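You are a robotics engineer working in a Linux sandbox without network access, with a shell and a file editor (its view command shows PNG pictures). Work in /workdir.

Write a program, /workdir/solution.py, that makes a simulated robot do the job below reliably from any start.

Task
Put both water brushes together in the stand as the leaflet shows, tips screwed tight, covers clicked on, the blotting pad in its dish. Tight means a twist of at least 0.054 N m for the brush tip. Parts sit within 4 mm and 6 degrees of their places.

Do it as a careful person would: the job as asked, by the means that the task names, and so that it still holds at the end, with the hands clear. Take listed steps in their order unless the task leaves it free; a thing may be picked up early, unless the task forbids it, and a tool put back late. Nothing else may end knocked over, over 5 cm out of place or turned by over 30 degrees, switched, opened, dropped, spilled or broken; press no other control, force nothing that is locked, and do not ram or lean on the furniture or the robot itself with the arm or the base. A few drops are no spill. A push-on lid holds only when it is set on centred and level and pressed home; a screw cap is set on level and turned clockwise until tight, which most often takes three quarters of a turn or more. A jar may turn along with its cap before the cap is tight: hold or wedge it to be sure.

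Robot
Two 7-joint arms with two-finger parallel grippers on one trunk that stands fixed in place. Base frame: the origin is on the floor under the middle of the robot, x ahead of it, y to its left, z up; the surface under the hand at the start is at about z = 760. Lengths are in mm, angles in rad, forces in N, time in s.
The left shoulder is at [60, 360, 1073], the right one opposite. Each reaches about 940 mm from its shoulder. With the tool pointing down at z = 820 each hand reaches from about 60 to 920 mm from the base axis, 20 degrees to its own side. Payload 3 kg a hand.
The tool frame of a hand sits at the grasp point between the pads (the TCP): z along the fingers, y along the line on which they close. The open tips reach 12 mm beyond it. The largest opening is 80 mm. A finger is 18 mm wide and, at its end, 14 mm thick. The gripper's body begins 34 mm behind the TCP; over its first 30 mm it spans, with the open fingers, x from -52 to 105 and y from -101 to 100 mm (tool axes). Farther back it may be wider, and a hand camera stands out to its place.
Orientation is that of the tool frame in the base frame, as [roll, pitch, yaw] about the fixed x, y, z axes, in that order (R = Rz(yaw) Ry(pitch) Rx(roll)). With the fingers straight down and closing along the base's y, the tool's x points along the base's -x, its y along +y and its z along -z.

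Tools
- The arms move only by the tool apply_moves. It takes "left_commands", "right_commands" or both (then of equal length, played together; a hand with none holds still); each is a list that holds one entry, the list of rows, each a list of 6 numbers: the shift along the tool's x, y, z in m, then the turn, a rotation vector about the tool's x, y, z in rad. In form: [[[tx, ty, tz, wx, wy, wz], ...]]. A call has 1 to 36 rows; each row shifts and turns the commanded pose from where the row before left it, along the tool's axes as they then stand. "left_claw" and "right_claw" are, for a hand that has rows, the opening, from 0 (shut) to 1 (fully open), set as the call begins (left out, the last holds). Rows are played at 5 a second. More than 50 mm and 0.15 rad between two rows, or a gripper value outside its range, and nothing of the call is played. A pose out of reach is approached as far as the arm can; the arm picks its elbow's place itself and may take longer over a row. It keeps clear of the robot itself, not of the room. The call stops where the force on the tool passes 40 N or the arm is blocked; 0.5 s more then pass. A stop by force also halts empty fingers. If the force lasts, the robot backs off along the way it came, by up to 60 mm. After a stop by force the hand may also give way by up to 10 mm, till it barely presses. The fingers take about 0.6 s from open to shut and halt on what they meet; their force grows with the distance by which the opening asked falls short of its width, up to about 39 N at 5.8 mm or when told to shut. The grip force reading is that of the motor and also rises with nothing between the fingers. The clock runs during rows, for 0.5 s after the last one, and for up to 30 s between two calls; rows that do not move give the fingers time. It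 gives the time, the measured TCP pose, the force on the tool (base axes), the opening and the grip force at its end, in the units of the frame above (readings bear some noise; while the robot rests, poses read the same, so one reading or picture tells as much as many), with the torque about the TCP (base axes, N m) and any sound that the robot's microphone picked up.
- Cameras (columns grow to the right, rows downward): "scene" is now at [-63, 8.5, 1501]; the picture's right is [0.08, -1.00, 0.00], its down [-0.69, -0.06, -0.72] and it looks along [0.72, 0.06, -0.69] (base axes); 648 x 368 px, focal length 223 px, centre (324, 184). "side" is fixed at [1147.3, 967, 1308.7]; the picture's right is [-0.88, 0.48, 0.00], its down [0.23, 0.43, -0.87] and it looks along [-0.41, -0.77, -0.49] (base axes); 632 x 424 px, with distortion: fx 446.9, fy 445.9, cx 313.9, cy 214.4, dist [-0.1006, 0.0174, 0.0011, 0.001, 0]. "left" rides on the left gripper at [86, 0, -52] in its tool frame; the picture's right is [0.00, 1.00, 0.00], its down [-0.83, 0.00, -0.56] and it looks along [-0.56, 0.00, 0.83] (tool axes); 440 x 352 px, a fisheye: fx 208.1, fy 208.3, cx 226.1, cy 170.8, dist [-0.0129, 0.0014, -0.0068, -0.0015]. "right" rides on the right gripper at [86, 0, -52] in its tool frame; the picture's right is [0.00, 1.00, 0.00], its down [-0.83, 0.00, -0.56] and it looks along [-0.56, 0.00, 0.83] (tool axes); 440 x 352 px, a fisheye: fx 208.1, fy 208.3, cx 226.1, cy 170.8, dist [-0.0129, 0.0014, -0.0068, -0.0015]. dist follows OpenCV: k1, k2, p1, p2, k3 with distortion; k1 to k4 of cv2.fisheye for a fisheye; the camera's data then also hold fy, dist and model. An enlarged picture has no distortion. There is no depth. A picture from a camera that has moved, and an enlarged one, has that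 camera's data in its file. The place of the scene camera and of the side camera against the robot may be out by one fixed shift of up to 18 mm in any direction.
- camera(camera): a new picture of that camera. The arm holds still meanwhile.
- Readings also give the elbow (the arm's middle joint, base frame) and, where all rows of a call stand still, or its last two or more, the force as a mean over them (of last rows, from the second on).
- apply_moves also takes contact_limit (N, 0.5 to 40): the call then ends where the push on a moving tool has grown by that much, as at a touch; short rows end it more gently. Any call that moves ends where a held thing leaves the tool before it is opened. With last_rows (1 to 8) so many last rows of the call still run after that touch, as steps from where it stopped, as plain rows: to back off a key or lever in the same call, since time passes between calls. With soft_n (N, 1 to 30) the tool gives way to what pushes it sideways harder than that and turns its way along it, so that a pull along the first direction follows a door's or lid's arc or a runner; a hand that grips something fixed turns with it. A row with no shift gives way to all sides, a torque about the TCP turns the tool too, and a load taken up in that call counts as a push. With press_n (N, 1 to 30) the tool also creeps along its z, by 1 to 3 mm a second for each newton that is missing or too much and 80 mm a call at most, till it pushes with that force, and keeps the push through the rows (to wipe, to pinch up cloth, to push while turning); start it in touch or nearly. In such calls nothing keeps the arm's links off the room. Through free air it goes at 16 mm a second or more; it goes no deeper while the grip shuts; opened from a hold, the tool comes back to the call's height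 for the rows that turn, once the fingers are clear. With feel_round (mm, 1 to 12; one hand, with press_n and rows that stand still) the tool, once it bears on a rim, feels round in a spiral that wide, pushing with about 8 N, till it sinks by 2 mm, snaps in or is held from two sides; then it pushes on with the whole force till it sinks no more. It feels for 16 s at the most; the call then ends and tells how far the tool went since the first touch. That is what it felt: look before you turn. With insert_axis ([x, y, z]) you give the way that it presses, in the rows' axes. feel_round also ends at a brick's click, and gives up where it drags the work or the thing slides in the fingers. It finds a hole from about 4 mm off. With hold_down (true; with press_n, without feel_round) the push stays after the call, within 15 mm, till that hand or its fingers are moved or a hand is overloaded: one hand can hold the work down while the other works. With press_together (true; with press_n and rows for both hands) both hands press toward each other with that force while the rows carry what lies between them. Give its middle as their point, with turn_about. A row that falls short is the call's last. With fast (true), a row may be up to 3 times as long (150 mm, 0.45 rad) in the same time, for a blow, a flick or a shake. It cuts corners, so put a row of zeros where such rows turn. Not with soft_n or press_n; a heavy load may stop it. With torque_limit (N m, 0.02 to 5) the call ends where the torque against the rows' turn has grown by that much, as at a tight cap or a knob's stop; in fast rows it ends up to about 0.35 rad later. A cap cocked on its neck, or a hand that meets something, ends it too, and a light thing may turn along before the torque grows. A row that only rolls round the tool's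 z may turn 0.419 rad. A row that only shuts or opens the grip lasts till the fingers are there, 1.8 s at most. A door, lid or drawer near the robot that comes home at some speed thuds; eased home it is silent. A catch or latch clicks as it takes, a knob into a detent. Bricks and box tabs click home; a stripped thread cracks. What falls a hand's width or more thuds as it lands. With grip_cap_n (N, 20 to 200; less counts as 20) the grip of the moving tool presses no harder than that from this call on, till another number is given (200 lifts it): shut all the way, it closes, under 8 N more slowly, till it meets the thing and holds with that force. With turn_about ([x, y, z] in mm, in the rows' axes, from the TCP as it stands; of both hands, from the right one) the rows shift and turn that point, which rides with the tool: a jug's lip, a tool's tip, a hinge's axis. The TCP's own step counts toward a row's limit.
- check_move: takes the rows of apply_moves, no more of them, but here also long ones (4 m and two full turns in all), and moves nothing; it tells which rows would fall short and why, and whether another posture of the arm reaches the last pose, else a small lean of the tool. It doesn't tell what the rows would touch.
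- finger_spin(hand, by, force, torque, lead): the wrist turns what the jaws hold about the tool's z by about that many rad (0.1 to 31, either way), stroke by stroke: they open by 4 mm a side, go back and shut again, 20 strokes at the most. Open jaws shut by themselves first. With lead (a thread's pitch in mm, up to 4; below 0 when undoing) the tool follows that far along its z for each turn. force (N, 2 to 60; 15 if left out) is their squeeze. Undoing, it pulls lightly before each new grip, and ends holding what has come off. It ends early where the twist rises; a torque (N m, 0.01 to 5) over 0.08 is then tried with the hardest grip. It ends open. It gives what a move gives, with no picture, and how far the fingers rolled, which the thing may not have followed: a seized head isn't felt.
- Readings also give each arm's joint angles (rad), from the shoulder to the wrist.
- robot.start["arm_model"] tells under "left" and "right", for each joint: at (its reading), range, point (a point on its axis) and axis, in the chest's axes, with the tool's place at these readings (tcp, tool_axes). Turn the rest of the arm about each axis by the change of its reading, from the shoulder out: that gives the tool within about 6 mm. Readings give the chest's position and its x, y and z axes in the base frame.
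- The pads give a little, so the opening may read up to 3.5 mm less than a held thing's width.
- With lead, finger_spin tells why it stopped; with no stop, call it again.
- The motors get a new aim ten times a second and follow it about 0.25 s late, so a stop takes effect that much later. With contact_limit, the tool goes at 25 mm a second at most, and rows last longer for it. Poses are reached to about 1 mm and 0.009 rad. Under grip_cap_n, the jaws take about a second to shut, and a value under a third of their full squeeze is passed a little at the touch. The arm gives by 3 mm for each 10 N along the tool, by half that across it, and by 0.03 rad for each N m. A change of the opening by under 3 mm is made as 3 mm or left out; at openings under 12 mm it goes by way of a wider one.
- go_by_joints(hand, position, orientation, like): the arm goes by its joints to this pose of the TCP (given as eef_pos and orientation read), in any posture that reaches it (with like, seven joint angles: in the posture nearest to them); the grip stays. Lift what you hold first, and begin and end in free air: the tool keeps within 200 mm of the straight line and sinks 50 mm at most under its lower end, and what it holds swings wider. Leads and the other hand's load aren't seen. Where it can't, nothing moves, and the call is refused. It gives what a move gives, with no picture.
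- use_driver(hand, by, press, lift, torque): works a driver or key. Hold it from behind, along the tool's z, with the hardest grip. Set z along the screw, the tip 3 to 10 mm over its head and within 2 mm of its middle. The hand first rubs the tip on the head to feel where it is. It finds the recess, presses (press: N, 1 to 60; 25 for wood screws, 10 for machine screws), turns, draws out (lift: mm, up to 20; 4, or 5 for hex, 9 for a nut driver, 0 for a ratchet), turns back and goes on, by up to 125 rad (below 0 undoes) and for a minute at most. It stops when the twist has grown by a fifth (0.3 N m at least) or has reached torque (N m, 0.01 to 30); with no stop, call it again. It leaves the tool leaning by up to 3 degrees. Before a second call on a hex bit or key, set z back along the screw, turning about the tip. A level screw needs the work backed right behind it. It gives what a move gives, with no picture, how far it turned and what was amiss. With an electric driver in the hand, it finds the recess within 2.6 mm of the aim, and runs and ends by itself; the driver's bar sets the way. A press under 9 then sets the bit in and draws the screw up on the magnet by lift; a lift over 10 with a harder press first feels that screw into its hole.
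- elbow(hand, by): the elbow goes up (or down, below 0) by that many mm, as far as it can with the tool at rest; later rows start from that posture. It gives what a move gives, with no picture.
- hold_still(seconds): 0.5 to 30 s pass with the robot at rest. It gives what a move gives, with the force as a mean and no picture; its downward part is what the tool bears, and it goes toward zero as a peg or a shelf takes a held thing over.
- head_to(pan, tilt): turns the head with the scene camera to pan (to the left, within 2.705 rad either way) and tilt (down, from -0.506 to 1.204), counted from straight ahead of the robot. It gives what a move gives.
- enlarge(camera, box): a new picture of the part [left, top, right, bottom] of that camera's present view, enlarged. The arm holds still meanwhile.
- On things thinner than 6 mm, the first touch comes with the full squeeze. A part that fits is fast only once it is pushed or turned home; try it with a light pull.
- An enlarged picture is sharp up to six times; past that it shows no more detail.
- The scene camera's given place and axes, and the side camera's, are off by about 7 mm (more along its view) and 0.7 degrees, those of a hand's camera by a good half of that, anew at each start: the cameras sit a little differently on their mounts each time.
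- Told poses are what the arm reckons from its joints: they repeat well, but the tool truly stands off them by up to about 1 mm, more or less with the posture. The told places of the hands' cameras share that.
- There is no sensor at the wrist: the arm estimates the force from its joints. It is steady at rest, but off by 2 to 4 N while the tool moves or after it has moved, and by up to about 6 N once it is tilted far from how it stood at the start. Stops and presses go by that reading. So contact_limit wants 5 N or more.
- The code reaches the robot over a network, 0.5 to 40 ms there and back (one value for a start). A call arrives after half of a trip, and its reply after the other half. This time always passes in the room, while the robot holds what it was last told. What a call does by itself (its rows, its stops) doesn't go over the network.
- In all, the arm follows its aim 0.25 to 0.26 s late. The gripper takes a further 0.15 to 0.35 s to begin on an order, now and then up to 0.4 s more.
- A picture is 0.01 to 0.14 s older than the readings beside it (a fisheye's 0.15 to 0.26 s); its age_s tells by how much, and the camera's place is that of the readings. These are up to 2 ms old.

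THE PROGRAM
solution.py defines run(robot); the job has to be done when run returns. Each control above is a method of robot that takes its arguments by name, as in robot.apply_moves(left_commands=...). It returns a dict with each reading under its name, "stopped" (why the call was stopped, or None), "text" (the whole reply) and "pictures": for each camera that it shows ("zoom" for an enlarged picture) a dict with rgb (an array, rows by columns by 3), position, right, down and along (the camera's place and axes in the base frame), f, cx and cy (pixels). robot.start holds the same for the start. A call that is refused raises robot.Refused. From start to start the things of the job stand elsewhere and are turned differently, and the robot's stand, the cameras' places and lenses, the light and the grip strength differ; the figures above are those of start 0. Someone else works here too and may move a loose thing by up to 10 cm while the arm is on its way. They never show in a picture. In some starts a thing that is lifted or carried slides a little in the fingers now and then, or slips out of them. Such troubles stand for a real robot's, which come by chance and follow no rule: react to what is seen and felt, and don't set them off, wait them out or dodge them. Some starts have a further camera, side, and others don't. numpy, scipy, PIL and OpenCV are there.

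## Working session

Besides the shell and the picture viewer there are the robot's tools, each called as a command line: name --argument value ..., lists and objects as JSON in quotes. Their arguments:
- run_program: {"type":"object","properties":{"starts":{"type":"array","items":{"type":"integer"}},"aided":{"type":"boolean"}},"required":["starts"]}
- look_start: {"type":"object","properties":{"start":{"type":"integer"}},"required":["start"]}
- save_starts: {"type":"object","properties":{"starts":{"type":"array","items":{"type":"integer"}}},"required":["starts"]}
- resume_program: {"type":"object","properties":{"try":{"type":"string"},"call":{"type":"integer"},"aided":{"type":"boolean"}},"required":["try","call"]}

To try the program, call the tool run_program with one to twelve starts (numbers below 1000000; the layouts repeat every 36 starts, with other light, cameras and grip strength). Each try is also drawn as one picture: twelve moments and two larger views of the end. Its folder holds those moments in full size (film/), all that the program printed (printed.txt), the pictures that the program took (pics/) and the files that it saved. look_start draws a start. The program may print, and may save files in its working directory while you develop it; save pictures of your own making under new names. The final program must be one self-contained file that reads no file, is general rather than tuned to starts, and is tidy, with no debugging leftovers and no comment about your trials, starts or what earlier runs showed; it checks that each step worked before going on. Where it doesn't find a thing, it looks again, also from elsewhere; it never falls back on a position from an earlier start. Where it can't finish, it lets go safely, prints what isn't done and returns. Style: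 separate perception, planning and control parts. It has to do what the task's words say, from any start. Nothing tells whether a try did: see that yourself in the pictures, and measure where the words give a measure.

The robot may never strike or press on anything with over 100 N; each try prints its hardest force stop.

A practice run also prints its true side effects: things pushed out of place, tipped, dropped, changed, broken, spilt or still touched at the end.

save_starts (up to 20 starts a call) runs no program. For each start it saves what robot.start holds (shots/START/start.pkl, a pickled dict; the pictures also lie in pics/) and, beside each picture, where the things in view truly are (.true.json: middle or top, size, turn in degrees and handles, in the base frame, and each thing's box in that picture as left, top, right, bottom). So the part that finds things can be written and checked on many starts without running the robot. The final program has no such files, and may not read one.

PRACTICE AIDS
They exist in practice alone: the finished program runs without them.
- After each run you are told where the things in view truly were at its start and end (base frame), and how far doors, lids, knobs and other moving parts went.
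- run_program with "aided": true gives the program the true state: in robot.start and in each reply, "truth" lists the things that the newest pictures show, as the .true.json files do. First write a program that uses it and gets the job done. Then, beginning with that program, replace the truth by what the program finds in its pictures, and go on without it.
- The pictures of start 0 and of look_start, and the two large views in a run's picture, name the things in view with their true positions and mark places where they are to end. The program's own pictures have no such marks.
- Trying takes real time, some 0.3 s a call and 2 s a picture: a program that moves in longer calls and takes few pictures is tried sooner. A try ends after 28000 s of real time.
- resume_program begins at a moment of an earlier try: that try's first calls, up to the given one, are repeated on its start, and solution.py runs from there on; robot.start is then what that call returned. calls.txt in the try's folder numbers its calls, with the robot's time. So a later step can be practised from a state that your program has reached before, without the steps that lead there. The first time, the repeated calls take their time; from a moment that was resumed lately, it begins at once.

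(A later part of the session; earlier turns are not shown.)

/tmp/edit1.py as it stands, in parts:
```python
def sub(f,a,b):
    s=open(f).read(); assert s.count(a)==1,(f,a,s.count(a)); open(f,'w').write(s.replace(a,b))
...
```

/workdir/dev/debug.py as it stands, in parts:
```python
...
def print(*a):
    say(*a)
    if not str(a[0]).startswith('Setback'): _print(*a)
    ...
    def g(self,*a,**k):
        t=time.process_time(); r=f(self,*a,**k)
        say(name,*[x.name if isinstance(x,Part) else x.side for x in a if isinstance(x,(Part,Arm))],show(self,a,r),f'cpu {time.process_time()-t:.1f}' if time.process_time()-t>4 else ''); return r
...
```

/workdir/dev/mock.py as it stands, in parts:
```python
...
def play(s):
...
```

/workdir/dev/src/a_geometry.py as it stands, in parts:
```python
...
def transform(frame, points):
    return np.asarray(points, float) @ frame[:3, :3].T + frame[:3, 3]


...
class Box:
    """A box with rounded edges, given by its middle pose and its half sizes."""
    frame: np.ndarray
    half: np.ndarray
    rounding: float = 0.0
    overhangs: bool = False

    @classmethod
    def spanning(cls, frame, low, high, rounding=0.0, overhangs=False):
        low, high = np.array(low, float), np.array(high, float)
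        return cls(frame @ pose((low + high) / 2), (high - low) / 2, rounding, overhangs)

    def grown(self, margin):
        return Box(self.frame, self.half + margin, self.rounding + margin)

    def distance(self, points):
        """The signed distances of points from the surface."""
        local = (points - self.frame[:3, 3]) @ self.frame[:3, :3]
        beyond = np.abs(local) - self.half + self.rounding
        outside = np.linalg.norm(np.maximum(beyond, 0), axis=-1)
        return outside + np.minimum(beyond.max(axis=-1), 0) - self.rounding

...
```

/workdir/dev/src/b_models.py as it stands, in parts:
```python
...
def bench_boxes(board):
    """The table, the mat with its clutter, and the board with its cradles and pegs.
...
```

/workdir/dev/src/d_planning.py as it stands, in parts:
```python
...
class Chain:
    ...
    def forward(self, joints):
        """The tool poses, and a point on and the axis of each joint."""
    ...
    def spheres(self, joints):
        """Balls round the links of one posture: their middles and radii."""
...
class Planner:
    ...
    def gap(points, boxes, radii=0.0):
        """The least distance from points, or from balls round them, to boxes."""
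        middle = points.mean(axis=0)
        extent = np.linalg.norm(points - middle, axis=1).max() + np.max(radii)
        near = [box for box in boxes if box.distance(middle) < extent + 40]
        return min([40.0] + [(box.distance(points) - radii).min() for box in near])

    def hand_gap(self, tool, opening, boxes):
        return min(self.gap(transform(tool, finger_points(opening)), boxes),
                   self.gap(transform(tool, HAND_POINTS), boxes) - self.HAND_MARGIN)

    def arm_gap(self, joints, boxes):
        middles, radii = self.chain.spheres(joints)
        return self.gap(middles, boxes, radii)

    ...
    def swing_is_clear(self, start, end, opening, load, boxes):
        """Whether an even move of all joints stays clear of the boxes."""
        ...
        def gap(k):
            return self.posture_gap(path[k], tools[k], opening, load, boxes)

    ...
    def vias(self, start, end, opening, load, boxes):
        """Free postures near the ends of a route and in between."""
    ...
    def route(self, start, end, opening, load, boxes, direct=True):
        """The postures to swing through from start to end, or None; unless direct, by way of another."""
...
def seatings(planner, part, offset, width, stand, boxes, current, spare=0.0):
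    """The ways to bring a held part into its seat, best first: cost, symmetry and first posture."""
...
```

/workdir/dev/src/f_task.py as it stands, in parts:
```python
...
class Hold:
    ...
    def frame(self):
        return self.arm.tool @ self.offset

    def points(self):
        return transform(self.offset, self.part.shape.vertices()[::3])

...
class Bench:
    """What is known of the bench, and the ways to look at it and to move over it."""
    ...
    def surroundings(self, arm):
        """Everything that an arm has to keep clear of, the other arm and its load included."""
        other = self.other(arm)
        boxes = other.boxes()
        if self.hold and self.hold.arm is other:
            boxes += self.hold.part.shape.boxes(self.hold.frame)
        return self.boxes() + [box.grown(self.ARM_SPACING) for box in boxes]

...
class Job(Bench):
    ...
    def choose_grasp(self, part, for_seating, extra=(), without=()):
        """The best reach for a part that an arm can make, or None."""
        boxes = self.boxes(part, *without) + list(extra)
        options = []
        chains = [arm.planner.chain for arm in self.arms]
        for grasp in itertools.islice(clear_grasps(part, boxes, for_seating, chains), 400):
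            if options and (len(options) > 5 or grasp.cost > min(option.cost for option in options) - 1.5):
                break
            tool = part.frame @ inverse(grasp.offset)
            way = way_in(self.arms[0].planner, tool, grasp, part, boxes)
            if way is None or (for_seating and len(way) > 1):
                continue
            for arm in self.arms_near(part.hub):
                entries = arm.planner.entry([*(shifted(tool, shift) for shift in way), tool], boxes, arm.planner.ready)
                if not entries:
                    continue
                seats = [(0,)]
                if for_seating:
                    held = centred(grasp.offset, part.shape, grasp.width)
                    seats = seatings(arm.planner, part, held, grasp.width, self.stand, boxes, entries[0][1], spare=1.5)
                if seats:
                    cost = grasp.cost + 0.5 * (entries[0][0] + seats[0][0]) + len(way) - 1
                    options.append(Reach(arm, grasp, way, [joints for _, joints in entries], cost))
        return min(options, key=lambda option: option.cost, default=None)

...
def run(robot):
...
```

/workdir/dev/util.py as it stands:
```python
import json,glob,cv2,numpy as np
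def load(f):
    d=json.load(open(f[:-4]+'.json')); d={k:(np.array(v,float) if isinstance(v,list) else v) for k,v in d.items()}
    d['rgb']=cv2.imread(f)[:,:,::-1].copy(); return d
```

```bash
cd /workdir; cat dev/mock.py; cat dev/debug.py; cat dev/build.sh; cat /tmp/l.py; cat /tmp/g.py
```

```text
"""usage: mock.py [-v] [-seed n] layouts...   kinematic mock with perfect perception"""
exec(open('/workdir/dev/lab.py').read())
import traceback,warnings; warnings.simplefilter('ignore')
ARGS=sys.argv[1:]; VERB='-v' in ARGS; SEED=int(ARGS[ARGS.index('-seed')+1]) if '-seed' in ARGS else 0
if '-seed' in ARGS: del ARGS[ARGS.index('-seed'):ARGS.index('-seed')+2]
W={}
def layout(s):
    L=pickle.load(open(sorted(glob.glob(f'/workdir/runs/*_start{s}/layout.pkl'))[-1],'rb'))
    T=[(*t['centre'][:2],t['yaw']) for t in L['start']['truth'] if 'leaflet' in t['name']]+[{12:(758,475,-88),26:(598,459,-96)}.get(s)]
    if T[0]: x,y,w=T[0]; R=turn(Z*(w+90)*DEG); L['leaflet']=pose(np.array((x,y,892.5))-R@(96.5,210,132.5),R)
    return L
class Robot:
    class Refused(Exception): pass
    def __init__(s,L):
        s.start=L['start']; chest=pose(s.start['chest position'],np.array(s.start['chest axes']).T)
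        s.ch={k:Chain(s.start['arm_model'][k],chest,1) for k in('left','right')}
        for c in s.ch.values(): c.JOINT_MARGIN=0.02; c.LEAST_ELBOW_BEND=0.47
        s.q={k:np.array(s.start[k+'_joint angles']) for k in s.ch}; s.T={k:s.ch[k].forward(s.q[k])[0][0] for k in s.ch}; s.w={k:80. for k in s.ch}; s.n=0; s.swings=0
    def rep(s,text='',stopped=None):
        s.n+=1; r=dict(text=text,stopped=stopped)
        for k in s.ch: r.update({k+'_eef_pos':s.T[k][:3,3],k+'_orientation':Rotation.from_matrix(s.T[k][:3,:3]).as_euler('xyz'),k+'_joint angles':s.q[k],k+'_gripper_width':s.w[k]})
        if W['held']: k,n,o=W['held']; W['true'][n]=s.T[k]@o
        return r
    def apply_moves(s,**a):
        for k in s.ch:
            if k+'_commands' not in a: continue
            if k+'_claw' in a:
                s.w[k]=a[k+'_claw']*80
                if s.w[k]==0 and W.get('taking'):
                    n,g=W['taking']; s.w[k]=g.width-1; sh=W['shape'][n]
                    o=nudged(centred(inverse(s.T[k])@W['true'][n],sh,g.width),W['rng'].normal(size=6)*(.4,.1,.4,.004,.02,.004),sh.hub); W['held']=(k,n,o); W['taking']=None
                elif W['held'] and W['held'][0]==k: W['held']=None
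            for r in a[k+'_commands'][0]:
                if not any(r): continue
                s.T[k]=s.T[k]@pose(np.array(r[:3])*1000,turn(r[3:]))
                (q,),(ok,)=s.ch[k].solve(s.T[k],s.q[k]); s.q[k]=q
                if not ok: W['notes'].append('SHORT '+'<'.join(f.name for f in traceback.extract_stack()[-8:-4])); break
        return s.rep('snap' if 'press_n' in a else '')
    def go_by_joints(s,hand,position,orientation,like):
        s.T[hand]=pose(position,Rotation.from_euler('xyz',orientation).as_matrix()); s.q[hand]=s.ch[hand].solve(s.T[hand],np.array(like))[0][0]; s.swings+=1; return s.rep()
    def finger_spin(s,**a): return s.rep('fingers rolled: 0.1 rad','twist')
    def hold_still(s,**a): return s.rep()
    head_to=hold_still
class V:
    def __init__(s,f): s.frame=f; s.screens=[]
    eye=property(lambda s:s.frame[:3,3])
Arm.look=lambda s,p:V(s.tool@s.mount)
def hv(s,t,w): s.rest(*s.arms); return V(pose((-60,0,1500)))
Bench.head_view=hv
def noisy(f,sh): return nudged(f,W['rng'].normal(size=6)*(.2,.2,.2,.004,.004,0),sh.hub)
spot_stand=lambda *a:(1,W['stand']); white_balance=lambda *a:None; spot_leaflet=lambda *a:W['leaflet']; open_at_foot=lambda *a:1
def fit_leaflet(v,g):
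    if len(v)<2: W['notes'].append(f'leaflet views {len(v)}')
    return Fit(W['leaflet'],1.0)
def calibrate(v,g):
    if len(v)<5: W['notes'].append(f'cal views {len(v)}')
    return Fit(W['stand'],1.0*(len(v)>2),np.eye(4))
fit_stand=lambda *a,**k:Fit(W['stand'],1.0)
spot_parts=lambda v,parts,*a:{p:W['true'][p.name] for p in parts}
def measure_lying(v,p,*a):
    if len(v)<2: W['notes'].append(f'{len(v)} views of {p.name}')
    return noisy(W['true'][p.name],p.shape) if v else None
def fit_part(v,p,g,*a,**k):
    who=traceback.extract_stack()[-2].name
    return Fit(W['true'][p.name] if who=='look_in_hand' else g,1.0,None,1.0)
def hook(cls,name,before=None,after=None):
    f=getattr(cls,name)
    def g(s,*a,**k):
        if before: before(s,*a)
        r=f(s,*a,**k)
        if after: after(s,r,*a)
        return r
    setattr(cls,name,g)
def tk(s,p,R):
    arm,g=R.arm,R.grasp; a=[R.postures]
    W['taking']=(p.name,g); T=p.frame@inverse(g.offset)
    b=getattr(g,'bite',0); W['steps'].append(f"{p.colour[0]}{p.kind[:3]}{'*' if traceback.extract_stack()[-3].name=='shift' else ''}{arm.side[0].upper()}{g.cost:.0f}"+(f'b{b:.1f}' if b<2.5 else '')+'~'*(len(R.way)>1))
    if VERB: print('take',p.name,arm.side,'off',inverse(g.offset)[:3,3],'z',T[:3,2],f'open {g.opening:.0f} cost {g.cost:.1f} bite {b:.1f}',a[0][0])
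hook(Job,'take',tk)
def ld(s,r): 
    for p in s.parts:
        if p.name==W['last']: W['true'][p.name]=p.frame
hook(Job,'lay_down',lambda s:W.update(last=s.hold.part.name),ld)
hook(Bench,'post_watcher',None,lambda s,r,*a:r is None and W['notes'].append('no watcher '+s.hold.part.name))
def play(s):
    L=layout(s); W.clear(); W.update(stand=L['stand'],leaflet=L['leaflet'],true=dict(L['parts']),held=None,notes=[],steps=[],rng=np.random.default_rng(SEED))
    r=Robot(L); W['shape']={p.name:p.shape for p in Job(r).parts}; t=time.process_time()
    global print
    import builtins
    print=lambda *a:W['notes'].append(a[0].replace('Setback: the ','')) if not VERB else builtins.print(*a)
    try: run(r)
    except Exception: traceback.print_exc()
    print=builtins.print
    N={}
    for n in W['notes']: N[n]=N.get(n,0)+1
    print(s,f'cpu {time.process_time()-t:.0f} sw {r.swings}',*W['steps'],'|',*[f'{k}{"" if v==1 else f" x{v}"}' for k,v in N.items()],flush=True)
if __name__=='__main__':
    for s in ARGS:
        if s!='-v': play(int(s))
# ---- development hooks ----
import pickle,time,traceback
np.set_printoptions(precision=2,suppress=True,linewidth=200)
LOG=[]; NOW={'n':0,'truth':None,'t':0,'pic':0}
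TRACE=[]; _print=print
def say(*a): TRACE.append(' '.join(map(str,(f"[{NOW['n']} {NOW['t']:.0f}s]",*a))))
def print(*a):
    say(*a)
    if not str(a[0]).startswith('Setback'): _print(*a)
_call=Link.call
def call(self,name,**a):
    NOW['n']+=1
    if NOW['n']>2000 and 'finish' not in [f.name for f in traceback.extract_stack()]: raise RuntimeError('budget')
    try: r=_call(self,name,**a)
    except Trouble as t: say('REFUSED',str(t)[-40:],np.array(a.get('position',0)),np.array(a.get('like',0)),self.readings[a['hand']+'_joint angles'] if 'hand' in a else ''); raise
    NOW['t']=r.get('time',NOW['t'])
    if r.get('truth'): NOW['truth']=r['truth']
    if r.get('stopped') and 'changed by as mu' not in r['stopped']: say('STOP',name,r['stopped'][:150])
    for l in r['text'].splitlines():
        if l.startswith('heard'): say(l)
    return r
Link.call=call
_vi=View.__init__
def vi(self,picture,*a,**k):
    _vi(self,picture,*a,**k); self.n=NOW['n']
View.__init__=vi
def pack(v): return dict(n=v.n,rgb=np.clip(v.rgb,0,255).astype(np.uint8),frame=v.frame.copy(),focal=v.focal,centre=v.centre,screens=[(b.frame,b.half) for b in v.screens])
VIEWS={}
def keep(views):
    for v in views: VIEWS[v.n]=pack(v)
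    return [v.n for v in views]
def true_near(name,p):
    T=[t for t in NOW['truth'] or [] if name in t['name'] and t['name'].startswith(('brush','blot')) and 'centre' in t]
    if not T: return ''
    t=min(T,key=lambda t:np.linalg.norm(np.array(t['centre'])-p)); return f"true {np.array(t['centre'])-p} yaw {t.get('yaw')} tilt {t.get('tilt')}"
def bx(boxes): return [(b.frame,b.half) for b in boxes]
_fp=fit_part
def fit_part(views,part,guess,spread,others=(),boxes=(),pivot=None):
    f=_fp(views,part,guess,spread,others,boxes,pivot); m=transform(f.frame,part.shape.middle); who=traceback.extract_stack()[-2].name
    LOG.append(dict(what='fit',who=who,frames=[v.frame.copy() for v in views],views=keep(views),kind=part.kind,pieces=part.shape.pieces,colour=part.colour,guess=guess,spread=spread,pivot=pivot,boxes=bx(boxes),others=[(o.kind,o.colour,o.frame) for o in others],frame=f.frame,support=f.support,cover=f.cover,truth=NOW['truth']))
    d=inverse(guess)@f.frame; pv=part.shape.middle if pivot is None else pivot
    say(' fit',who,part.name,m,f'hd {heading_of(f.frame[:3,2])/DEG:.0f} tilt {math.acos(np.clip(f.frame[2,2],-1,1))/DEG:.1f} sup {f.support:.2f} cov {f.cover:.2f} d',transform(d,pv)-pv,turn_vector(d[:3,:3])/DEG,f'open {open_at_foot(views,f.frame,boxes):.2f}' if part.kind=='cover' and who in('measure_lying','last_look') else '',true_near(part.kind,m) if part.kind!='brush' else '')
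    return f
_fs=fit_stand
def fit_stand(views,guess,boxes=(),**k):
    f=_fs(views,guess,boxes,**k)
    LOG.append(dict(what='stand',views=keep(views),guess=guess,boxes=bx(boxes),frame=f.frame,correction=f.correction,support=f.support))
    say(' stand',f.frame[:3,3],f'{heading_of(f.frame[:3,0])/DEG:.2f} sup {f.support:.2f}'); return f
_sp=spot_parts
def spot_parts(view,parts,*a):
    r=_sp(view,parts,*a); LOG.append(dict(what='spot',views=keep([view]),found=[(p.kind,p.colour,f) for p,f in r.items()],wanted=[(p.kind,p.colour) for p in parts],args=a[:3],truth=NOW['truth']))
    say(' spot missing',[p.name for p in parts if p not in r]); return r
def wrap(cls,name,show=lambda s,a,r:''):
    f=getattr(cls,name)
    def g(self,*a,**k):
        t=time.process_time(); r=f(self,*a,**k)
        say(name,*[x.name if isinstance(x,Part) else x.side for x in a if isinstance(x,(Part,Arm))],show(self,a,r),f'cpu {time.process_time()-t:.1f}' if time.process_time()-t>4 else ''); return r
    setattr(cls,name,g)
def gr(s,a,r):
    if r is None: return 'none'
    g=r.grasp; o=g.offset; return f'{r.arm.side} bite {g.bite:.1f} off {inverse(o)[:3,3]} toolz {inverse(o)[:3,2]} open {g.opening:.0f} cost {g.cost:.1f}/{r.cost:.1f} way {r.way[-2:][0]}'
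wrap(Bench,'calibrate',lambda s,a,r:f'{a[0].correction[:3,3]} {turn_vector(a[0].correction[:3,:3])/DEG} {a[0].balance}')
wrap(Bench,'measure_leaflet',lambda s,a,r:f'{transform(s.leaflet,(96.5,210,132.5))} {heading_of(s.leaflet[:3,0])/DEG:.1f}')
_take=Job.take
def take(s,p,R): say('TAKE',p.name,traceback.extract_stack()[-2].name,gr(s,0,R)); _take(s,p,R)
Job.take=take
wrap(Job,'close_on',lambda s,a,r:f'w {a[0].opening} F {a[0].reading("gripper_force")} dz {a[0].tool[2,3]-a[3][2,3]:.1f}')
wrap(Job,'lower',lambda s,a,r:f'{r} left {s.hold.arm.tool[:3,3]-a[0][:3,3]} F {s.hold.arm.reading("wrist_force")} q {s.hold.arm.joints}')
wrap(Bench,'post_watcher',lambda s,a,r:r and f'{r.side} {r.tool[:3,3]} q {r.joints}'); wrap(Bench,'misplaced',lambda s,a,r:f'{[p.name for p in r]}'); wrap(Job,'lay_down'); wrap(Job,'let_go'); wrap(Bench,'search')
wrap(Job,'reach_over',lambda s,a,r:f'{r[0].side} q {r[0].joints}')
wrap(Arm,'spin',lambda s,a,r:f'{r} {s.tool[:3,3]} F {s.reading("wrist_force")} q7 {s.joints[6]}')
wrap(Arm,'press',lambda s,a,r:f'{a[0]} {r} {s.tool[:3,3]} F {s.reading("wrist_force")}')
def yaws(s):
    if NOW['truth'] is None: return ''
    s.link.call('camera',camera=s.side); return [(t['centre'],t.get('yaw')) for t in NOW['truth'] if t['name'] in('brush barrel','brush stand')]
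wrap(Arm,'spin',lambda s,a,r:yaws(s) if r[1] else '')
wrap(Job,'screw',lambda s,a,r:yaws(min(s.arms,key=lambda m:m.tool[2,3])))
_run=run
def run(robot):
    try: _run(robot)
    except Exception: traceback.print_exc(); print(traceback.format_exc())
    finally: print('setbacks',sum('Setback' in l for l in TRACE),'cpu',round(time.process_time())); open('trace.txt','w').write('\n'.join(TRACE)+'\n'); pickle.dump((LOG,VIEWS),open('log.pkl','wb'))
cd /workdir; cat dev/src/[a-f]_*.py "$@" > solution.py
import sys; A=sys.argv[1:]
exec(open('/tmp/g.py').read())
_go=Bench.go
class Stop(BaseException): pass
def go(s,arm,postures,goal=None,alone=True):
    try: _go(s,arm,postures,goal,alone)
    except Trouble:
        import builtins; print=builtins.print; P=arm.planner; B=s.surroundings(arm); load=s.hold.points() if s.hold else None
        print('from',arm.joints,arm.tool[:3,3],arm.tool[:3,2],'gaps',P.arm_gap(arm.joints,B),P.hand_gap(arm.tool,arm.opening,B))
        for q in postures:
            T=P.chain.forward(q)[0][0]; print('to',q,T[:3,3],T[:3,2],P.arm_gap(q,B),P.hand_gap(T,arm.opening,B), 'ready->',P.route(P.ready,q,arm.opening,load,B) is not None)
        print('->ready',P.route(arm.joints,P.ready,arm.opening,load,B) is not None, P.arm_gap(P.ready,B))
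        import os; sys.stdout.flush(); os._exit(0)
Bench.go=go
play(int(A[0]))
import sys; sys.argv=['x']
__name__='m'; exec(open('/workdir/dev/mock.py').read())
def setup(s):
    L=layout(s); W.clear(); W.update(stand=L['stand'],leaflet=L['leaflet'],true=dict(L['parts']),held=None,notes=[],steps=[],rng=np.random.default_rng(0))
    j=Job(Robot(L)); j.stand=j.board=L['stand']; j.leaflet=L['leaflet']
    for p in j.parts: p.frame=L['parts'][p.name]; p.sure=True
    return j
def desc(c):
    if c is None: return '-'
    return f'{c.arm.side[0]}{c.grasp.cost:.0f}'+(f'b{c.grasp.bite:.1f}' if c.grasp.bite<2.4 else '')+'~'*(len(c.way)>1)
```

```bash
cd /workdir; export OMP_NUM_THREADS=1 OPENBLAS_NUM_THREADS=1; cat > /tmp/prof.py <<'E'
import sys; A=sys.argv[1:]
exec(open('/tmp/g.py').read())
import cProfile,pstats
cProfile.run('play(int(A[0]))','/tmp/prof.out')
pstats.Stats('/tmp/prof.out').sort_stats('cumtime').print_stats(32)
E
head -20 dev/lab.py; (timeout 560 python3 /tmp/prof.py 10 | cut -c1-150 | tail -45) & (timeout 500 python3 /tmp/l.py 9 > /tmp/l9.txt; cat /tmp/l9.txt) ; wait
```

```text
import glob,pickle,time,json,sys
for _f in sorted(glob.glob('/workdir/dev/src/[a-f]_*.py')): exec(compile(open(_f).read(),_f,'exec'))
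exec(open('/workdir/dev/util.py').read())
np.set_printoptions(precision=2,suppress=True,linewidth=200)
def draw(view,things,scale=1,boxes=(),text=''):
    im=cv2.resize(np.clip(view.rgb,0,255).astype(np.uint8)[:,:,::-1],None,fx=scale,fy=scale,interpolation=cv2.INTER_CUBIC)
    for shape,frame in things:
        P,N=shape_outline(shape,boxes)(view,frame)
        for u in view.project(transform(frame,P)): cv2.circle(im,tuple(np.round(((u+.5)*scale-.5)*16).astype(int)),10,(0,255,0),-1,cv2.LINE_AA,4)
    cv2.putText(im,text,(3,14),0,0.45,(0,255,255),1)
    return im
def drawbox(im,view,box,scale=1):
    C=transform(box.frame,corners(-box.half,box.half)); U=((view.project(C)+.5)*scale).astype(int)
    for i in range(8):
        for b in(1,2,4):
            if not i&b: cv2.line(im,tuple(U[i]),tuple(U[i|b]),(0,0,255),1,cv2.LINE_AA)
def sheet(ims,cols,out='/tmp/m.png'):
    H=max(i.shape[0] for i in ims);W=max(i.shape[1] for i in ims); M=np.zeros(((len(ims)+cols-1)//cols*H,cols*W,3),np.uint8)
    for k,i in enumerate(ims): M[k//cols*H:k//cols*H+i.shape[0],k%cols*W:k%cols*W+i.shape[1]]=i
    cv2.imwrite(out,M)
from [ 0.29  0.96 -0.02  1.23  0.17  0.91 -1.39] [789.75 132.52 827.11] [ 0.01 -0.13 -0.99] gaps 17.27003711538036 34.52378224670584
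to [ 0.71  0.6  -0.17  2.01 -2.45  0.97 -0.25] [687.82  65.63 888.19] [ 0.99 -0.   -0.12] 40.0 37.0 ready-> True
to [ 0.47  0.6   0.09  2.03 -2.5   1.04 -0.34] [687.82  65.63 888.19] [ 0.99 -0.   -0.12] 40.0 37.0 ready-> True
to [ 1.13  0.72 -0.61  1.98 -2.36  0.8  -0.07] [687.82  65.63 888.19] [ 0.99 -0.   -0.12] 40.0 37.0 ready-> True
->ready False 40.0
10 cpu 340 sw 445 mpadR1 bbarL0 obarR0 btipR0 otip*R3 otipL1 bcovL1 ocovL0 | Done.
Sun Jan  3 01:14:55 2027    /tmp/prof.out

         231332453 function calls (231325568 primitive calls) in 340.373 seconds

   Ordered by: cumulative time
   List reduced from 624 to 32 due to restriction <32>

   ncalls  tottime  percall  cumtime  percall filename:lineno(function)
        1    0.000    0.000  340.374  340.374 {built-in method builtins.exec}
        1    0.000    0.000  340.374  340.374 <string>:1(<module>)
        1    0.000    0.000  340.374  340.374 <string>:85(play)
        1    0.000    0.000  340.369  340.369 /workdir/dev/src/f_task.py:819(run)
        1    0.000    0.000  340.323  340.323 /workdir/dev/src/f_task.py:801(work)
     14/3    0.000    0.000  340.323  113.441 /workdir/dev/src/f_task.py:769(persist)
        1    0.000    0.000  337.067  337.067 /workdir/dev/src/f_task.py:791(assemble)
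        7    0.000    0.000  324.752   46.393 /workdir/dev/src/f_task.py:783(fit)
        7    0.000    0.000  322.809   46.116 /workdir/dev/src/f_task.py:647(seat)
        7    0.000    0.000  317.673   45.382 /workdir/dev/src/f_task.py:547(fetch)
       43    0.070    0.002  317.654    7.387 /workdir/dev/src/f_task.py:397(choose_grasp)
       16    0.000    0.000  309.878   19.367 <string>:68(g)
        1    0.000    0.000  306.531  306.531 /workdir/dev/src/f_task.py:535(shift)
        1    0.001    0.001  306.261  306.261 /workdir/dev/src/f_task.py:484(lay_down)
   256693    8.403    0.000  202.746    0.001 /workdir/dev/src/d_planning.py:98(gap)
  9395641   80.367    0.000  181.934    0.000 /workdir/dev/src/a_geometry.py:150(distance)
    94972    0.233    0.000  163.560    0.002 /workdir/dev/src/d_planning.py:106(hand_gap)
     4073    0.705    0.000  163.349    0.040 /workdir/dev/src/d_planning.py:464(seatings)
     4196    0.054    0.000  152.187    0.036 /workdir/dev/src/d_planning.py:144(entry)
     4540    0.225    0.000  112.796    0.025 /workdir/dev/src/d_planning.py:114(postures)
    24246   13.914    0.001  106.389    0.004 /workdir/dev/src/d_planning.py:37(solve)
 25222164   76.277    0.000   76.277    0.000 {method 'reduce' of 'numpy.ufunc' objects}
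 10263331    3.629    0.000   50.067    0.000 {method 'max' of 'numpy.ndarray' objects}
    43055    0.116    0.000   47.815    0.001 /workdir/dev/src/d_planning.py:110(arm_gap)
   308227   35.735    0.000   45.559    0.000 /workdir/dev/src/d_planning.py:22(forward)
    12447    0.188    0.000   44.129    0.004 /workdir/dev/src/d_planning.py:131(follow)
   266864    8.002    0.000   33.965    0.000 /workdir/dev/src/a_geometry.py:37(turn_vector)
680559/674017    0.320    0.000   12.719    0.000 {built-in method builtins.all}
        4    0.000    0.000   12.086    3.021 /workdir/dev/src/f_task.py:559(make_room)
```

```bash
cd /workdir; export OMP_NUM_THREADS=1 OPENBLAS_NUM_THREADS=1; grep -n "def choose_grasp" -A32 dev/src_v3/f_task.py; cat /tmp/edit1.py; cat > /tmp/e6.py <<'E'
exec(open('/tmp/edit1.py').read())
sub(D,'''        middle = points.mean(axis=0)
        extent = np.linalg.norm(points - middle, axis=1).max() + np.max(radii)
        near = [box for box in boxes if box.distance(middle) < extent + 40]
        return min([40.0] + [(box.distance(points) - radii).min() for box in near])
''','''        if not boxes:
            return 40.0
        middle = points.mean(axis=0)
        extent = np.linalg.norm(points - middle, axis=1).max() + np.max(radii)
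        stack = Box.stack(boxes)
        near = stack.distance(middle[None])[:, 0] < extent + 40
        stack = Box(stack.frame[near], stack.half[near], stack.rounding[near])
        return (stack.distance(points) - radii).min(initial=40.0)
''')
sub(A,'''    def grown(self, margin):''','''    @classmethod
    def stack(cls, boxes):
        """Many boxes as one, whose distances come in one row for each."""
        return cls(np.array([box.frame for box in boxes])[:, None], np.array([box.half for box in boxes])[:, None],
                   np.array([box.rounding for box in boxes])[:, None])

    def grown(self, margin):''')
sub(A,'''        local = (points - self.frame[:3, 3]) @ self.frame[:3, :3]
        beyond = np.abs(local) - self.half + self.rounding
''','''        rotation = self.frame[:, 0, :3, :3] if self.frame.ndim > 2 else self.frame[:3, :3]
        beyond = np.abs((points - self.frame[..., :3, 3]) @ rotation) - self.half + np.expand_dims(self.rounding, -1)
''')
sub(F,'''        boxes = self.boxes(part, *without) + list(extra)
        options = []
''','''        present = self.boxes(part, *without)
        boxes = present + list(extra)
        options = []
''')
sub(F,'''seatings(arm.planner, part, held, grasp.width, self.stand, boxes, entries[0][1], spare=1.5)''','''seatings(arm.planner, part, held, grasp.width, self.stand, present, entries[0][1], spare=1.5)''')
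E
python3 /tmp/e6.py; timeout 560 python3 /tmp/prof.py 10 | cut -c1-150 | tail -42 | head -30
```

```text
374:    def choose_grasp(self, part, for_seating, extra=(), without=()):
375-        """The best grasp that an arm can make: the arm, the grasp and postures above it; or None."""
376-        boxes = self.boxes(part, *without) + list(extra)
377-        options = []
378-        chains = [arm.planner.chain for arm in self.arms]
379-        for grasp in itertools.islice(clear_grasps(part, boxes, for_seating, chains), 300):
380-            if options and (len(options) > 5 or grasp.cost > min(option[0] for option in options) - 1.5):
381-                break
382-            tool = part.frame @ inverse(grasp.offset)
383-            for arm in self.arms_near(part.hub):
384-                ways = arm.planner.entry([shifted(tool, Z * self.HOVER), tool], boxes, arm.planner.ready)
385-                if not ways:
386-                    continue
387-                seats = [(0,)]
388-                if for_seating:
389-                    seats = seatings(arm.planner, part, grasp.offset, grasp.width, self.stand, boxes, ways[0][1])
390-                if seats:
391-                    options.append((grasp.cost + 0.5 * (ways[0][0] + seats[0][0]), arm, grasp, [way[1] for way in ways]))
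392-        return min(options, key=lambda option: option[0])[1:] if options else None
393-
394-    def take(self, part, arm, grasp, postures):
395-        """Grips a part where a last look shows it, and lifts it."""
396-        tool = part.frame @ inverse(grasp.offset)
397-        arm.grip(grasp.opening, grip_cap_n=200)
398-        self.go(arm, postures, shifted(tool, Z * self.HOVER))
399-        view = arm.look(part.extent(10))
400-        frame = part.frame if part.shape is PAD else upright_frame(part)
401-        spread = (1.5, 1.5, 0.3, 0.01, 0.01, 0.05) if part.shape is PAD else (0.3, 2, 1.5, 0.06, 0.01, 0)
402-        seen = Part(part.shape, part.colour, frame if part.shape.round else part.frame)
403-        fit = fit_part([view], seen, seen.frame, spread, self.others(part), self.screens(part), part.shape.hub)
404-        change = fit.frame @ inverse(seen.frame)
405-        if not fit.credible or np.linalg.norm(transform(change, part.hub) - part.hub) > 4:
406-            part.sure = False
def sub(f,a,b):
    s=open(f).read(); assert s.count(a)==1,(f,a,s.count(a)); open(f,'w').write(s.replace(a,b))
def cut(f,a,b,new):
    s=open(f).read(); i=s.index(a); j=s.index(b,i); open(f,'w').write(s[:i]+new+s[j:])
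A,B,C,D,E,F=[f'/workdir/dev/src/{n}.py' for n in('a_geometry','b_models','c_perception','d_planning','e_control','f_task')]
Sun Jan  3 01:22:11 2027    /tmp/prof.out

         12731262 function calls (12724377 primitive calls) in 17.245 seconds

   Ordered by: cumulative time
   List reduced from 625 to 32 due to restriction <32>

   ncalls  tottime  percall  cumtime  percall filename:lineno(function)
        1    0.000    0.000   17.245   17.245 {built-in method builtins.exec}
        1    0.000    0.000   17.245   17.245 <string>:1(<module>)
        1    0.000    0.000   17.245   17.245 <string>:85(play)
        1    0.000    0.000   17.239   17.239 /workdir/dev/src/f_task.py:820(run)
        1    0.000    0.000   17.223   17.223 /workdir/dev/src/f_task.py:802(work)
     14/3    0.000    0.000   17.223    5.741 /workdir/dev/src/f_task.py:770(persist)
        1    0.000    0.000   14.665   14.665 /workdir/dev/src/f_task.py:792(assemble)
        7    0.000    0.000   12.507    1.787 /workdir/dev/src/f_task.py:784(fit)
        7    0.000    0.000   11.312    1.616 /workdir/dev/src/f_task.py:648(seat)
     3539    1.305    0.000   10.074    0.003 /workdir/dev/src/d_planning.py:37(solve)
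      503    0.019    0.000    8.667    0.017 /workdir/dev/src/d_planning.py:118(postures)
        7    0.000    0.000    8.556    1.222 /workdir/dev/src/f_task.py:548(fetch)
       43    0.003    0.000    7.303    0.170 /workdir/dev/src/f_task.py:111(aim_camera)
      159    0.002    0.000    5.476    0.034 /workdir/dev/src/d_planning.py:148(entry)
       14    0.002    0.000    4.917    0.351 /workdir/dev/src/f_task.py:397(choose_grasp)
    35440    3.663    0.000    4.675    0.000 /workdir/dev/src/d_planning.py:22(forward)
       10    0.000    0.000    4.406    0.441 /workdir/dev/src/f_task.py:277(locate)
       29    0.004    0.000    4.231    0.146 /workdir/dev/src/d_planning.py:468(seatings)
       11    0.001    0.000    3.902    0.355 /workdir/dev/src/f_task.py:254(inspect)
       16    0.000    0.000    3.625    0.227 <string>:68(g)
    84/80    0.001    0.000    3.265    0.041 /workdir/dev/src/f_task.py:85(travel)
    29164    0.729    0.000    3.181    0.000 /workdir/dev/src/a_geometry.py:37(turn_vector)
```

```bash
cd /workdir; export OMP_NUM_THREADS=1 OPENBLAS_NUM_THREADS=1; cat > /tmp/l.py <<'E'
import sys; A=sys.argv[1:]
exec(open('/tmp/g.py').read())
_go=Bench.go
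def gaps(P,q,op,load,B):
    T=P.chain.forward(q)[0][0]; m,r=P.chain.spheres(q)
    D=Box.stack(B).distance(m)-r; i,k=np.unravel_index(D.argmin(),D.shape)
    return f'{T[:3,3]} arm {P.arm_gap(q,B):.0f}(box{i} ball{k}) hand {P.hand_gap(T,op,B):.0f} load {P.gap(transform(T,load),B) if load is not None else 0:.0f}'
def go(s,arm,postures,goal=None,alone=True):
    try: _go(s,arm,postures,goal,alone)
    except Trouble:
        import builtins; print=builtins.print; P=arm.planner; B=s.surroundings(arm); load=s.hold.points() if s.hold else None
        print('leaflet',s.leaflet[:3,3],'stand',s.stand[:3,3],len(bench_boxes(s.board)))
        print('from',arm.joints,gaps(P,arm.joints,arm.opening,load,B))
        for q in postures:
            print('to',q,gaps(P,q,arm.opening,load,B),'ready->',P.route(P.ready,q,arm.opening,load,B) is not None)
        print('->ready',P.route(arm.joints,P.ready,arm.opening,load,B) is not None, P.arm_gap(P.ready,B))
        for v in P.vias(arm.joints,P.ready,arm.opening,load,B):
            print('via',v,gaps(P,v,arm.opening,load,B),P.swing_is_clear(arm.joints,v,arm.opening,load,B),P.swing_is_clear(v,P.ready,arm.opening,load,B))
        v=next(P.vias(arm.joints,P.ready,arm.opening,load,B))
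        for u in np.linspace(0,1,7): print(gaps(P,arm.joints+u*(v-arm.joints),arm.opening,load,B))
        import os; sys.stdout.flush(); os._exit(0)
Bench.go=go
play(int(A[0]))
E
(timeout 500 python3 /tmp/l.py 9 > /tmp/l9.txt) & timeout 500 python3 /tmp/l.py 6; wait; cat /tmp/l9.txt
```

```text
leaflet [587.56 288.21 760.  ] stand [729.65   4.89 799.79] 14
from [ 0.34  0.75  0.07  1.43 -0.39  1.32 -2.07] [687.74 167.53 876.57] arm 40(box21 ball14) hand 18 load 0
to [ 0.56  0.87 -0.37  1.4   0.34  1.27  0.12] [690.98 168.02 832.01] arm 21(box16 ball14) hand 5 load 0 ready-> True
->ready True 40.0
via [ 0.33  0.62  0.08  1.48 -0.38  1.4  -2.1 ] [674.31 171.65 946.56] arm 40(box16 ball13) hand 37 load 0 True True
via [ 0.33  0.49  0.09  1.48 -0.37  1.53 -2.14] [ 659.05  176.33 1026.57] arm 40(box16 ball9) hand 37 load 0 True True
via [ 0.34  0.37  0.1   1.38 -0.36  1.74 -2.2 ] [ 637.95  182.8  1136.51] arm 40(box16 ball9) hand 37 load 0 True True
via [ 0.35 -0.16 -0.    1.94 -0.    1.32 -0.8 ] [ 548.52  181.55 1197.12] arm 40(box16 ball14) hand 37 load 0 True True
via [ 0.35 -0.18 -0.    1.76 -0.    1.53 -0.8 ] [ 533.5   187.04 1277.17] arm 40(box16 ball14) hand 37 load 0 True True
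via [ 0.35 -0.12 -0.    1.39 -0.    1.83 -0.8 ] [ 512.71  194.63 1386.98] arm 40(box34 ball6) hand 37 load 0 True True
via [ 0.34  0.33  0.03  1.74 -0.2   1.23 -1.44] [ 640.27  164.89 1019.24] arm 40(box16 ball9) hand 37 load 0 True True
via [ 0.35  0.21  0.04  1.67 -0.18  1.42 -1.47] [ 623.14  170.66 1109.17] arm 40(box16 ball9) hand 37 load 0 True True
via [ 0.35  0.15  0.04  1.52 -0.18  1.62 -1.5 ] [ 606.14  176.36 1199.24] arm 40(box16 ball9) hand 37 load 0 True True
via [ 0.35 -0.1   0.    2.05  0.    1.15 -0.8 ] [ 561.68  176.75 1127.17] arm 40(box16 ball14) hand 37 load 0 True True
via [ 0.35 -0.17 -0.    1.9  -0.    1.37 -0.8 ] [ 544.76  182.93 1217.02] arm 40(box16 ball14) hand 37 load 0 True True
via [ 0.35 -0.18 -0.    1.67 -0.    1.61 -0.8 ] [ 527.86  189.1  1307.17] arm 40(box16 ball14) hand 37 load 0 True True
via [ 0.34  0.33  0.03  1.74 -0.2   1.23 -1.44] [ 640.27  164.89 1019.24] arm 40(box16 ball9) hand 37 load 0 True True
via [ 0.35  0.21  0.04  1.67 -0.18  1.42 -1.47] [ 623.14  170.66 1109.17] arm 40(box16 ball9) hand 37 load 0 True True
via [ 0.35  0.15  0.04  1.52 -0.18  1.62 -1.5 ] [ 606.14  176.36 1199.24] arm 40(box16 ball9) hand 37 load 0 True True
via [ 0.35 -0.1   0.    2.05  0.    1.15 -0.8 ] [ 561.68  176.75 1127.17] arm 40(box16 ball14) hand 37 load 0 True True
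via [ 0.35 -0.17 -0.    1.9  -0.    1.37 -0.8 ] [ 544.76  182.93 1217.02] arm 40(box16 ball14) hand 37 load 0 True True
via [ 0.35 -0.18 -0.    1.67 -0.    1.61 -0.8 ] [ 527.86  189.1  1307.17] arm 40(box16 ball14) hand 37 load 0 True True
[687.74 167.53 876.57] arm 40(box21 ball14) hand 18 load 0
[686.04 168.05 888.41] arm 40(box21 ball14) hand 25 load 0
[684.13 168.64 900.19] arm 40(box16 ball13) hand 32 load 0
[682.  169.3 911.9] arm 40(box16 ball13) hand 37 load 0
[679.65 170.02 923.54] arm 40(box16 ball13) hand 37 load 0
[677.08 170.8  935.09] arm 40(box16 ball13) hand 37 load 0
[674.31 171.65 946.56] arm 40(box16 ball13) hand 37 load 0
leaflet [615.56 245.21 760.  ] stand [779.68   4.45 799.95] 14
from [ 0.29  0.96 -0.02  1.23  0.17  0.91 -1.39] [789.66 132.55 827.1 ] arm 17(box16 ball8) hand 35 load 32
to [ 0.71  0.6  -0.17  2.01 -2.45  0.97 -0.25] [687.82  65.63 888.19] arm 40(box1 ball9) hand 37 load 40 ready-> True
to [ 0.47  0.6   0.09  2.03 -2.5   1.04 -0.34] [687.82  65.63 888.19] arm 40(box1 ball9) hand 37 load 40 ready-> True
to [ 1.13  0.72 -0.61  1.98 -2.36  0.8  -0.07] [687.82  65.63 888.19] arm 40(box1 ball9) hand 37 load 40 ready-> True
->ready False 40.0
via [ 0.3   0.8  -0.03  1.34  0.17  0.97 -1.38] [776.21 136.75 897.1 ] arm 22(box16 ball9) hand 12 load 40 True False
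via [ 0.3   0.49 -0.04  1.35  0.15  1.26 -1.34] [ 739.9   148.08 1087.  ] arm 40(box16 ball9) hand 37 load 40 False True
via [ 0.35 -0.16  0.    1.94  0.    1.32 -0.8 ] [ 548.85  181.63 1196.9 ] arm 40(box16 ball14) hand 37 load 40 False True
via [ 0.35 -0.18  0.    1.76 -0.    1.53 -0.8 ] [ 533.82  187.12 1276.96] arm 40(box16 ball14) hand 37 load 40 False True
via [ 0.35 -0.12  0.    1.39 -0.    1.83 -0.8 ] [ 513.03  194.71 1386.77] arm 40(box32 ball6) hand 37 load 40 False True
via [ 0.32  0.43 -0.01  1.64  0.09  1.03 -1.09] [ 703.87  139.92 1010.91] arm 40(box16 ball9) hand 37 load 40 False True
via [ 0.32  0.31 -0.01  1.59  0.08  1.2  -1.08] [ 686.76  145.77 1100.84] arm 40(box16 ball9) hand 37 load 40 False True
via [ 0.32  0.24 -0.02  1.45  0.07  1.4  -1.07] [ 669.8   151.58 1190.9 ] arm 40(box16 ball9) hand 37 load 40 False True
via [ 0.35 -0.1   0.    2.05  0.    1.15 -0.8 ] [ 562.01  176.83 1126.96] arm 40(box16 ball14) hand 37 load 40 False True
via [ 0.35 -0.17  0.    1.9  -0.    1.37 -0.8 ] [ 545.08  183.01 1216.81] arm 40(box16 ball14) hand 37 load 40 False True
via [ 0.35 -0.18  0.    1.67 -0.    1.61 -0.8 ] [ 528.18  189.18 1306.95] arm 40(box16 ball14) hand 37 load 40 False True
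via [ 0.32  0.43 -0.01  1.64  0.09  1.03 -1.09] [ 703.87  139.92 1010.91] arm 40(box16 ball9) hand 37 load 40 False True
via [ 0.32  0.31 -0.01  1.59  0.08  1.2  -1.08] [ 686.76  145.77 1100.84] arm 40(box16 ball9) hand 37 load 40 False True
via [ 0.32  0.24 -0.02  1.45  0.07  1.4  -1.07] [ 669.8   151.58 1190.9 ] arm 40(box16 ball9) hand 37 load 40 False True
via [ 0.35 -0.1   0.    2.05  0.    1.15 -0.8 ] [ 562.01  176.83 1126.96] arm 40(box16 ball14) hand 37 load 40 False True
via [ 0.35 -0.17  0.    1.9  -0.    1.37 -0.8 ] [ 545.08  183.01 1216.81] arm 40(box16 ball14) hand 37 load 40 False True
via [ 0.35 -0.18  0.    1.67 -0.    1.61 -0.8 ] [ 528.18  189.18 1306.95] arm 40(box16 ball14) hand 37 load 40 False True
[789.66 132.55 827.1 ] arm 17(box16 ball8) hand 35 load 32
[788.03 133.05 838.98] arm 21(box16 ball11) hand 37 load 40
[786.16 133.63 850.78] arm 20(box16 ball10) hand 37 load 40
[784.04 134.29 862.5 ] arm 20(box16 ball10) hand 36 load 40
[781.67 135.03 874.13] arm 22(box16 ball10) hand 28 load 40
[779.06 135.85 885.67] arm 22(box16 ball9) hand 20 load 40
[776.21 136.75 897.1 ] arm 22(box16 ball9) hand 12 load 40
```

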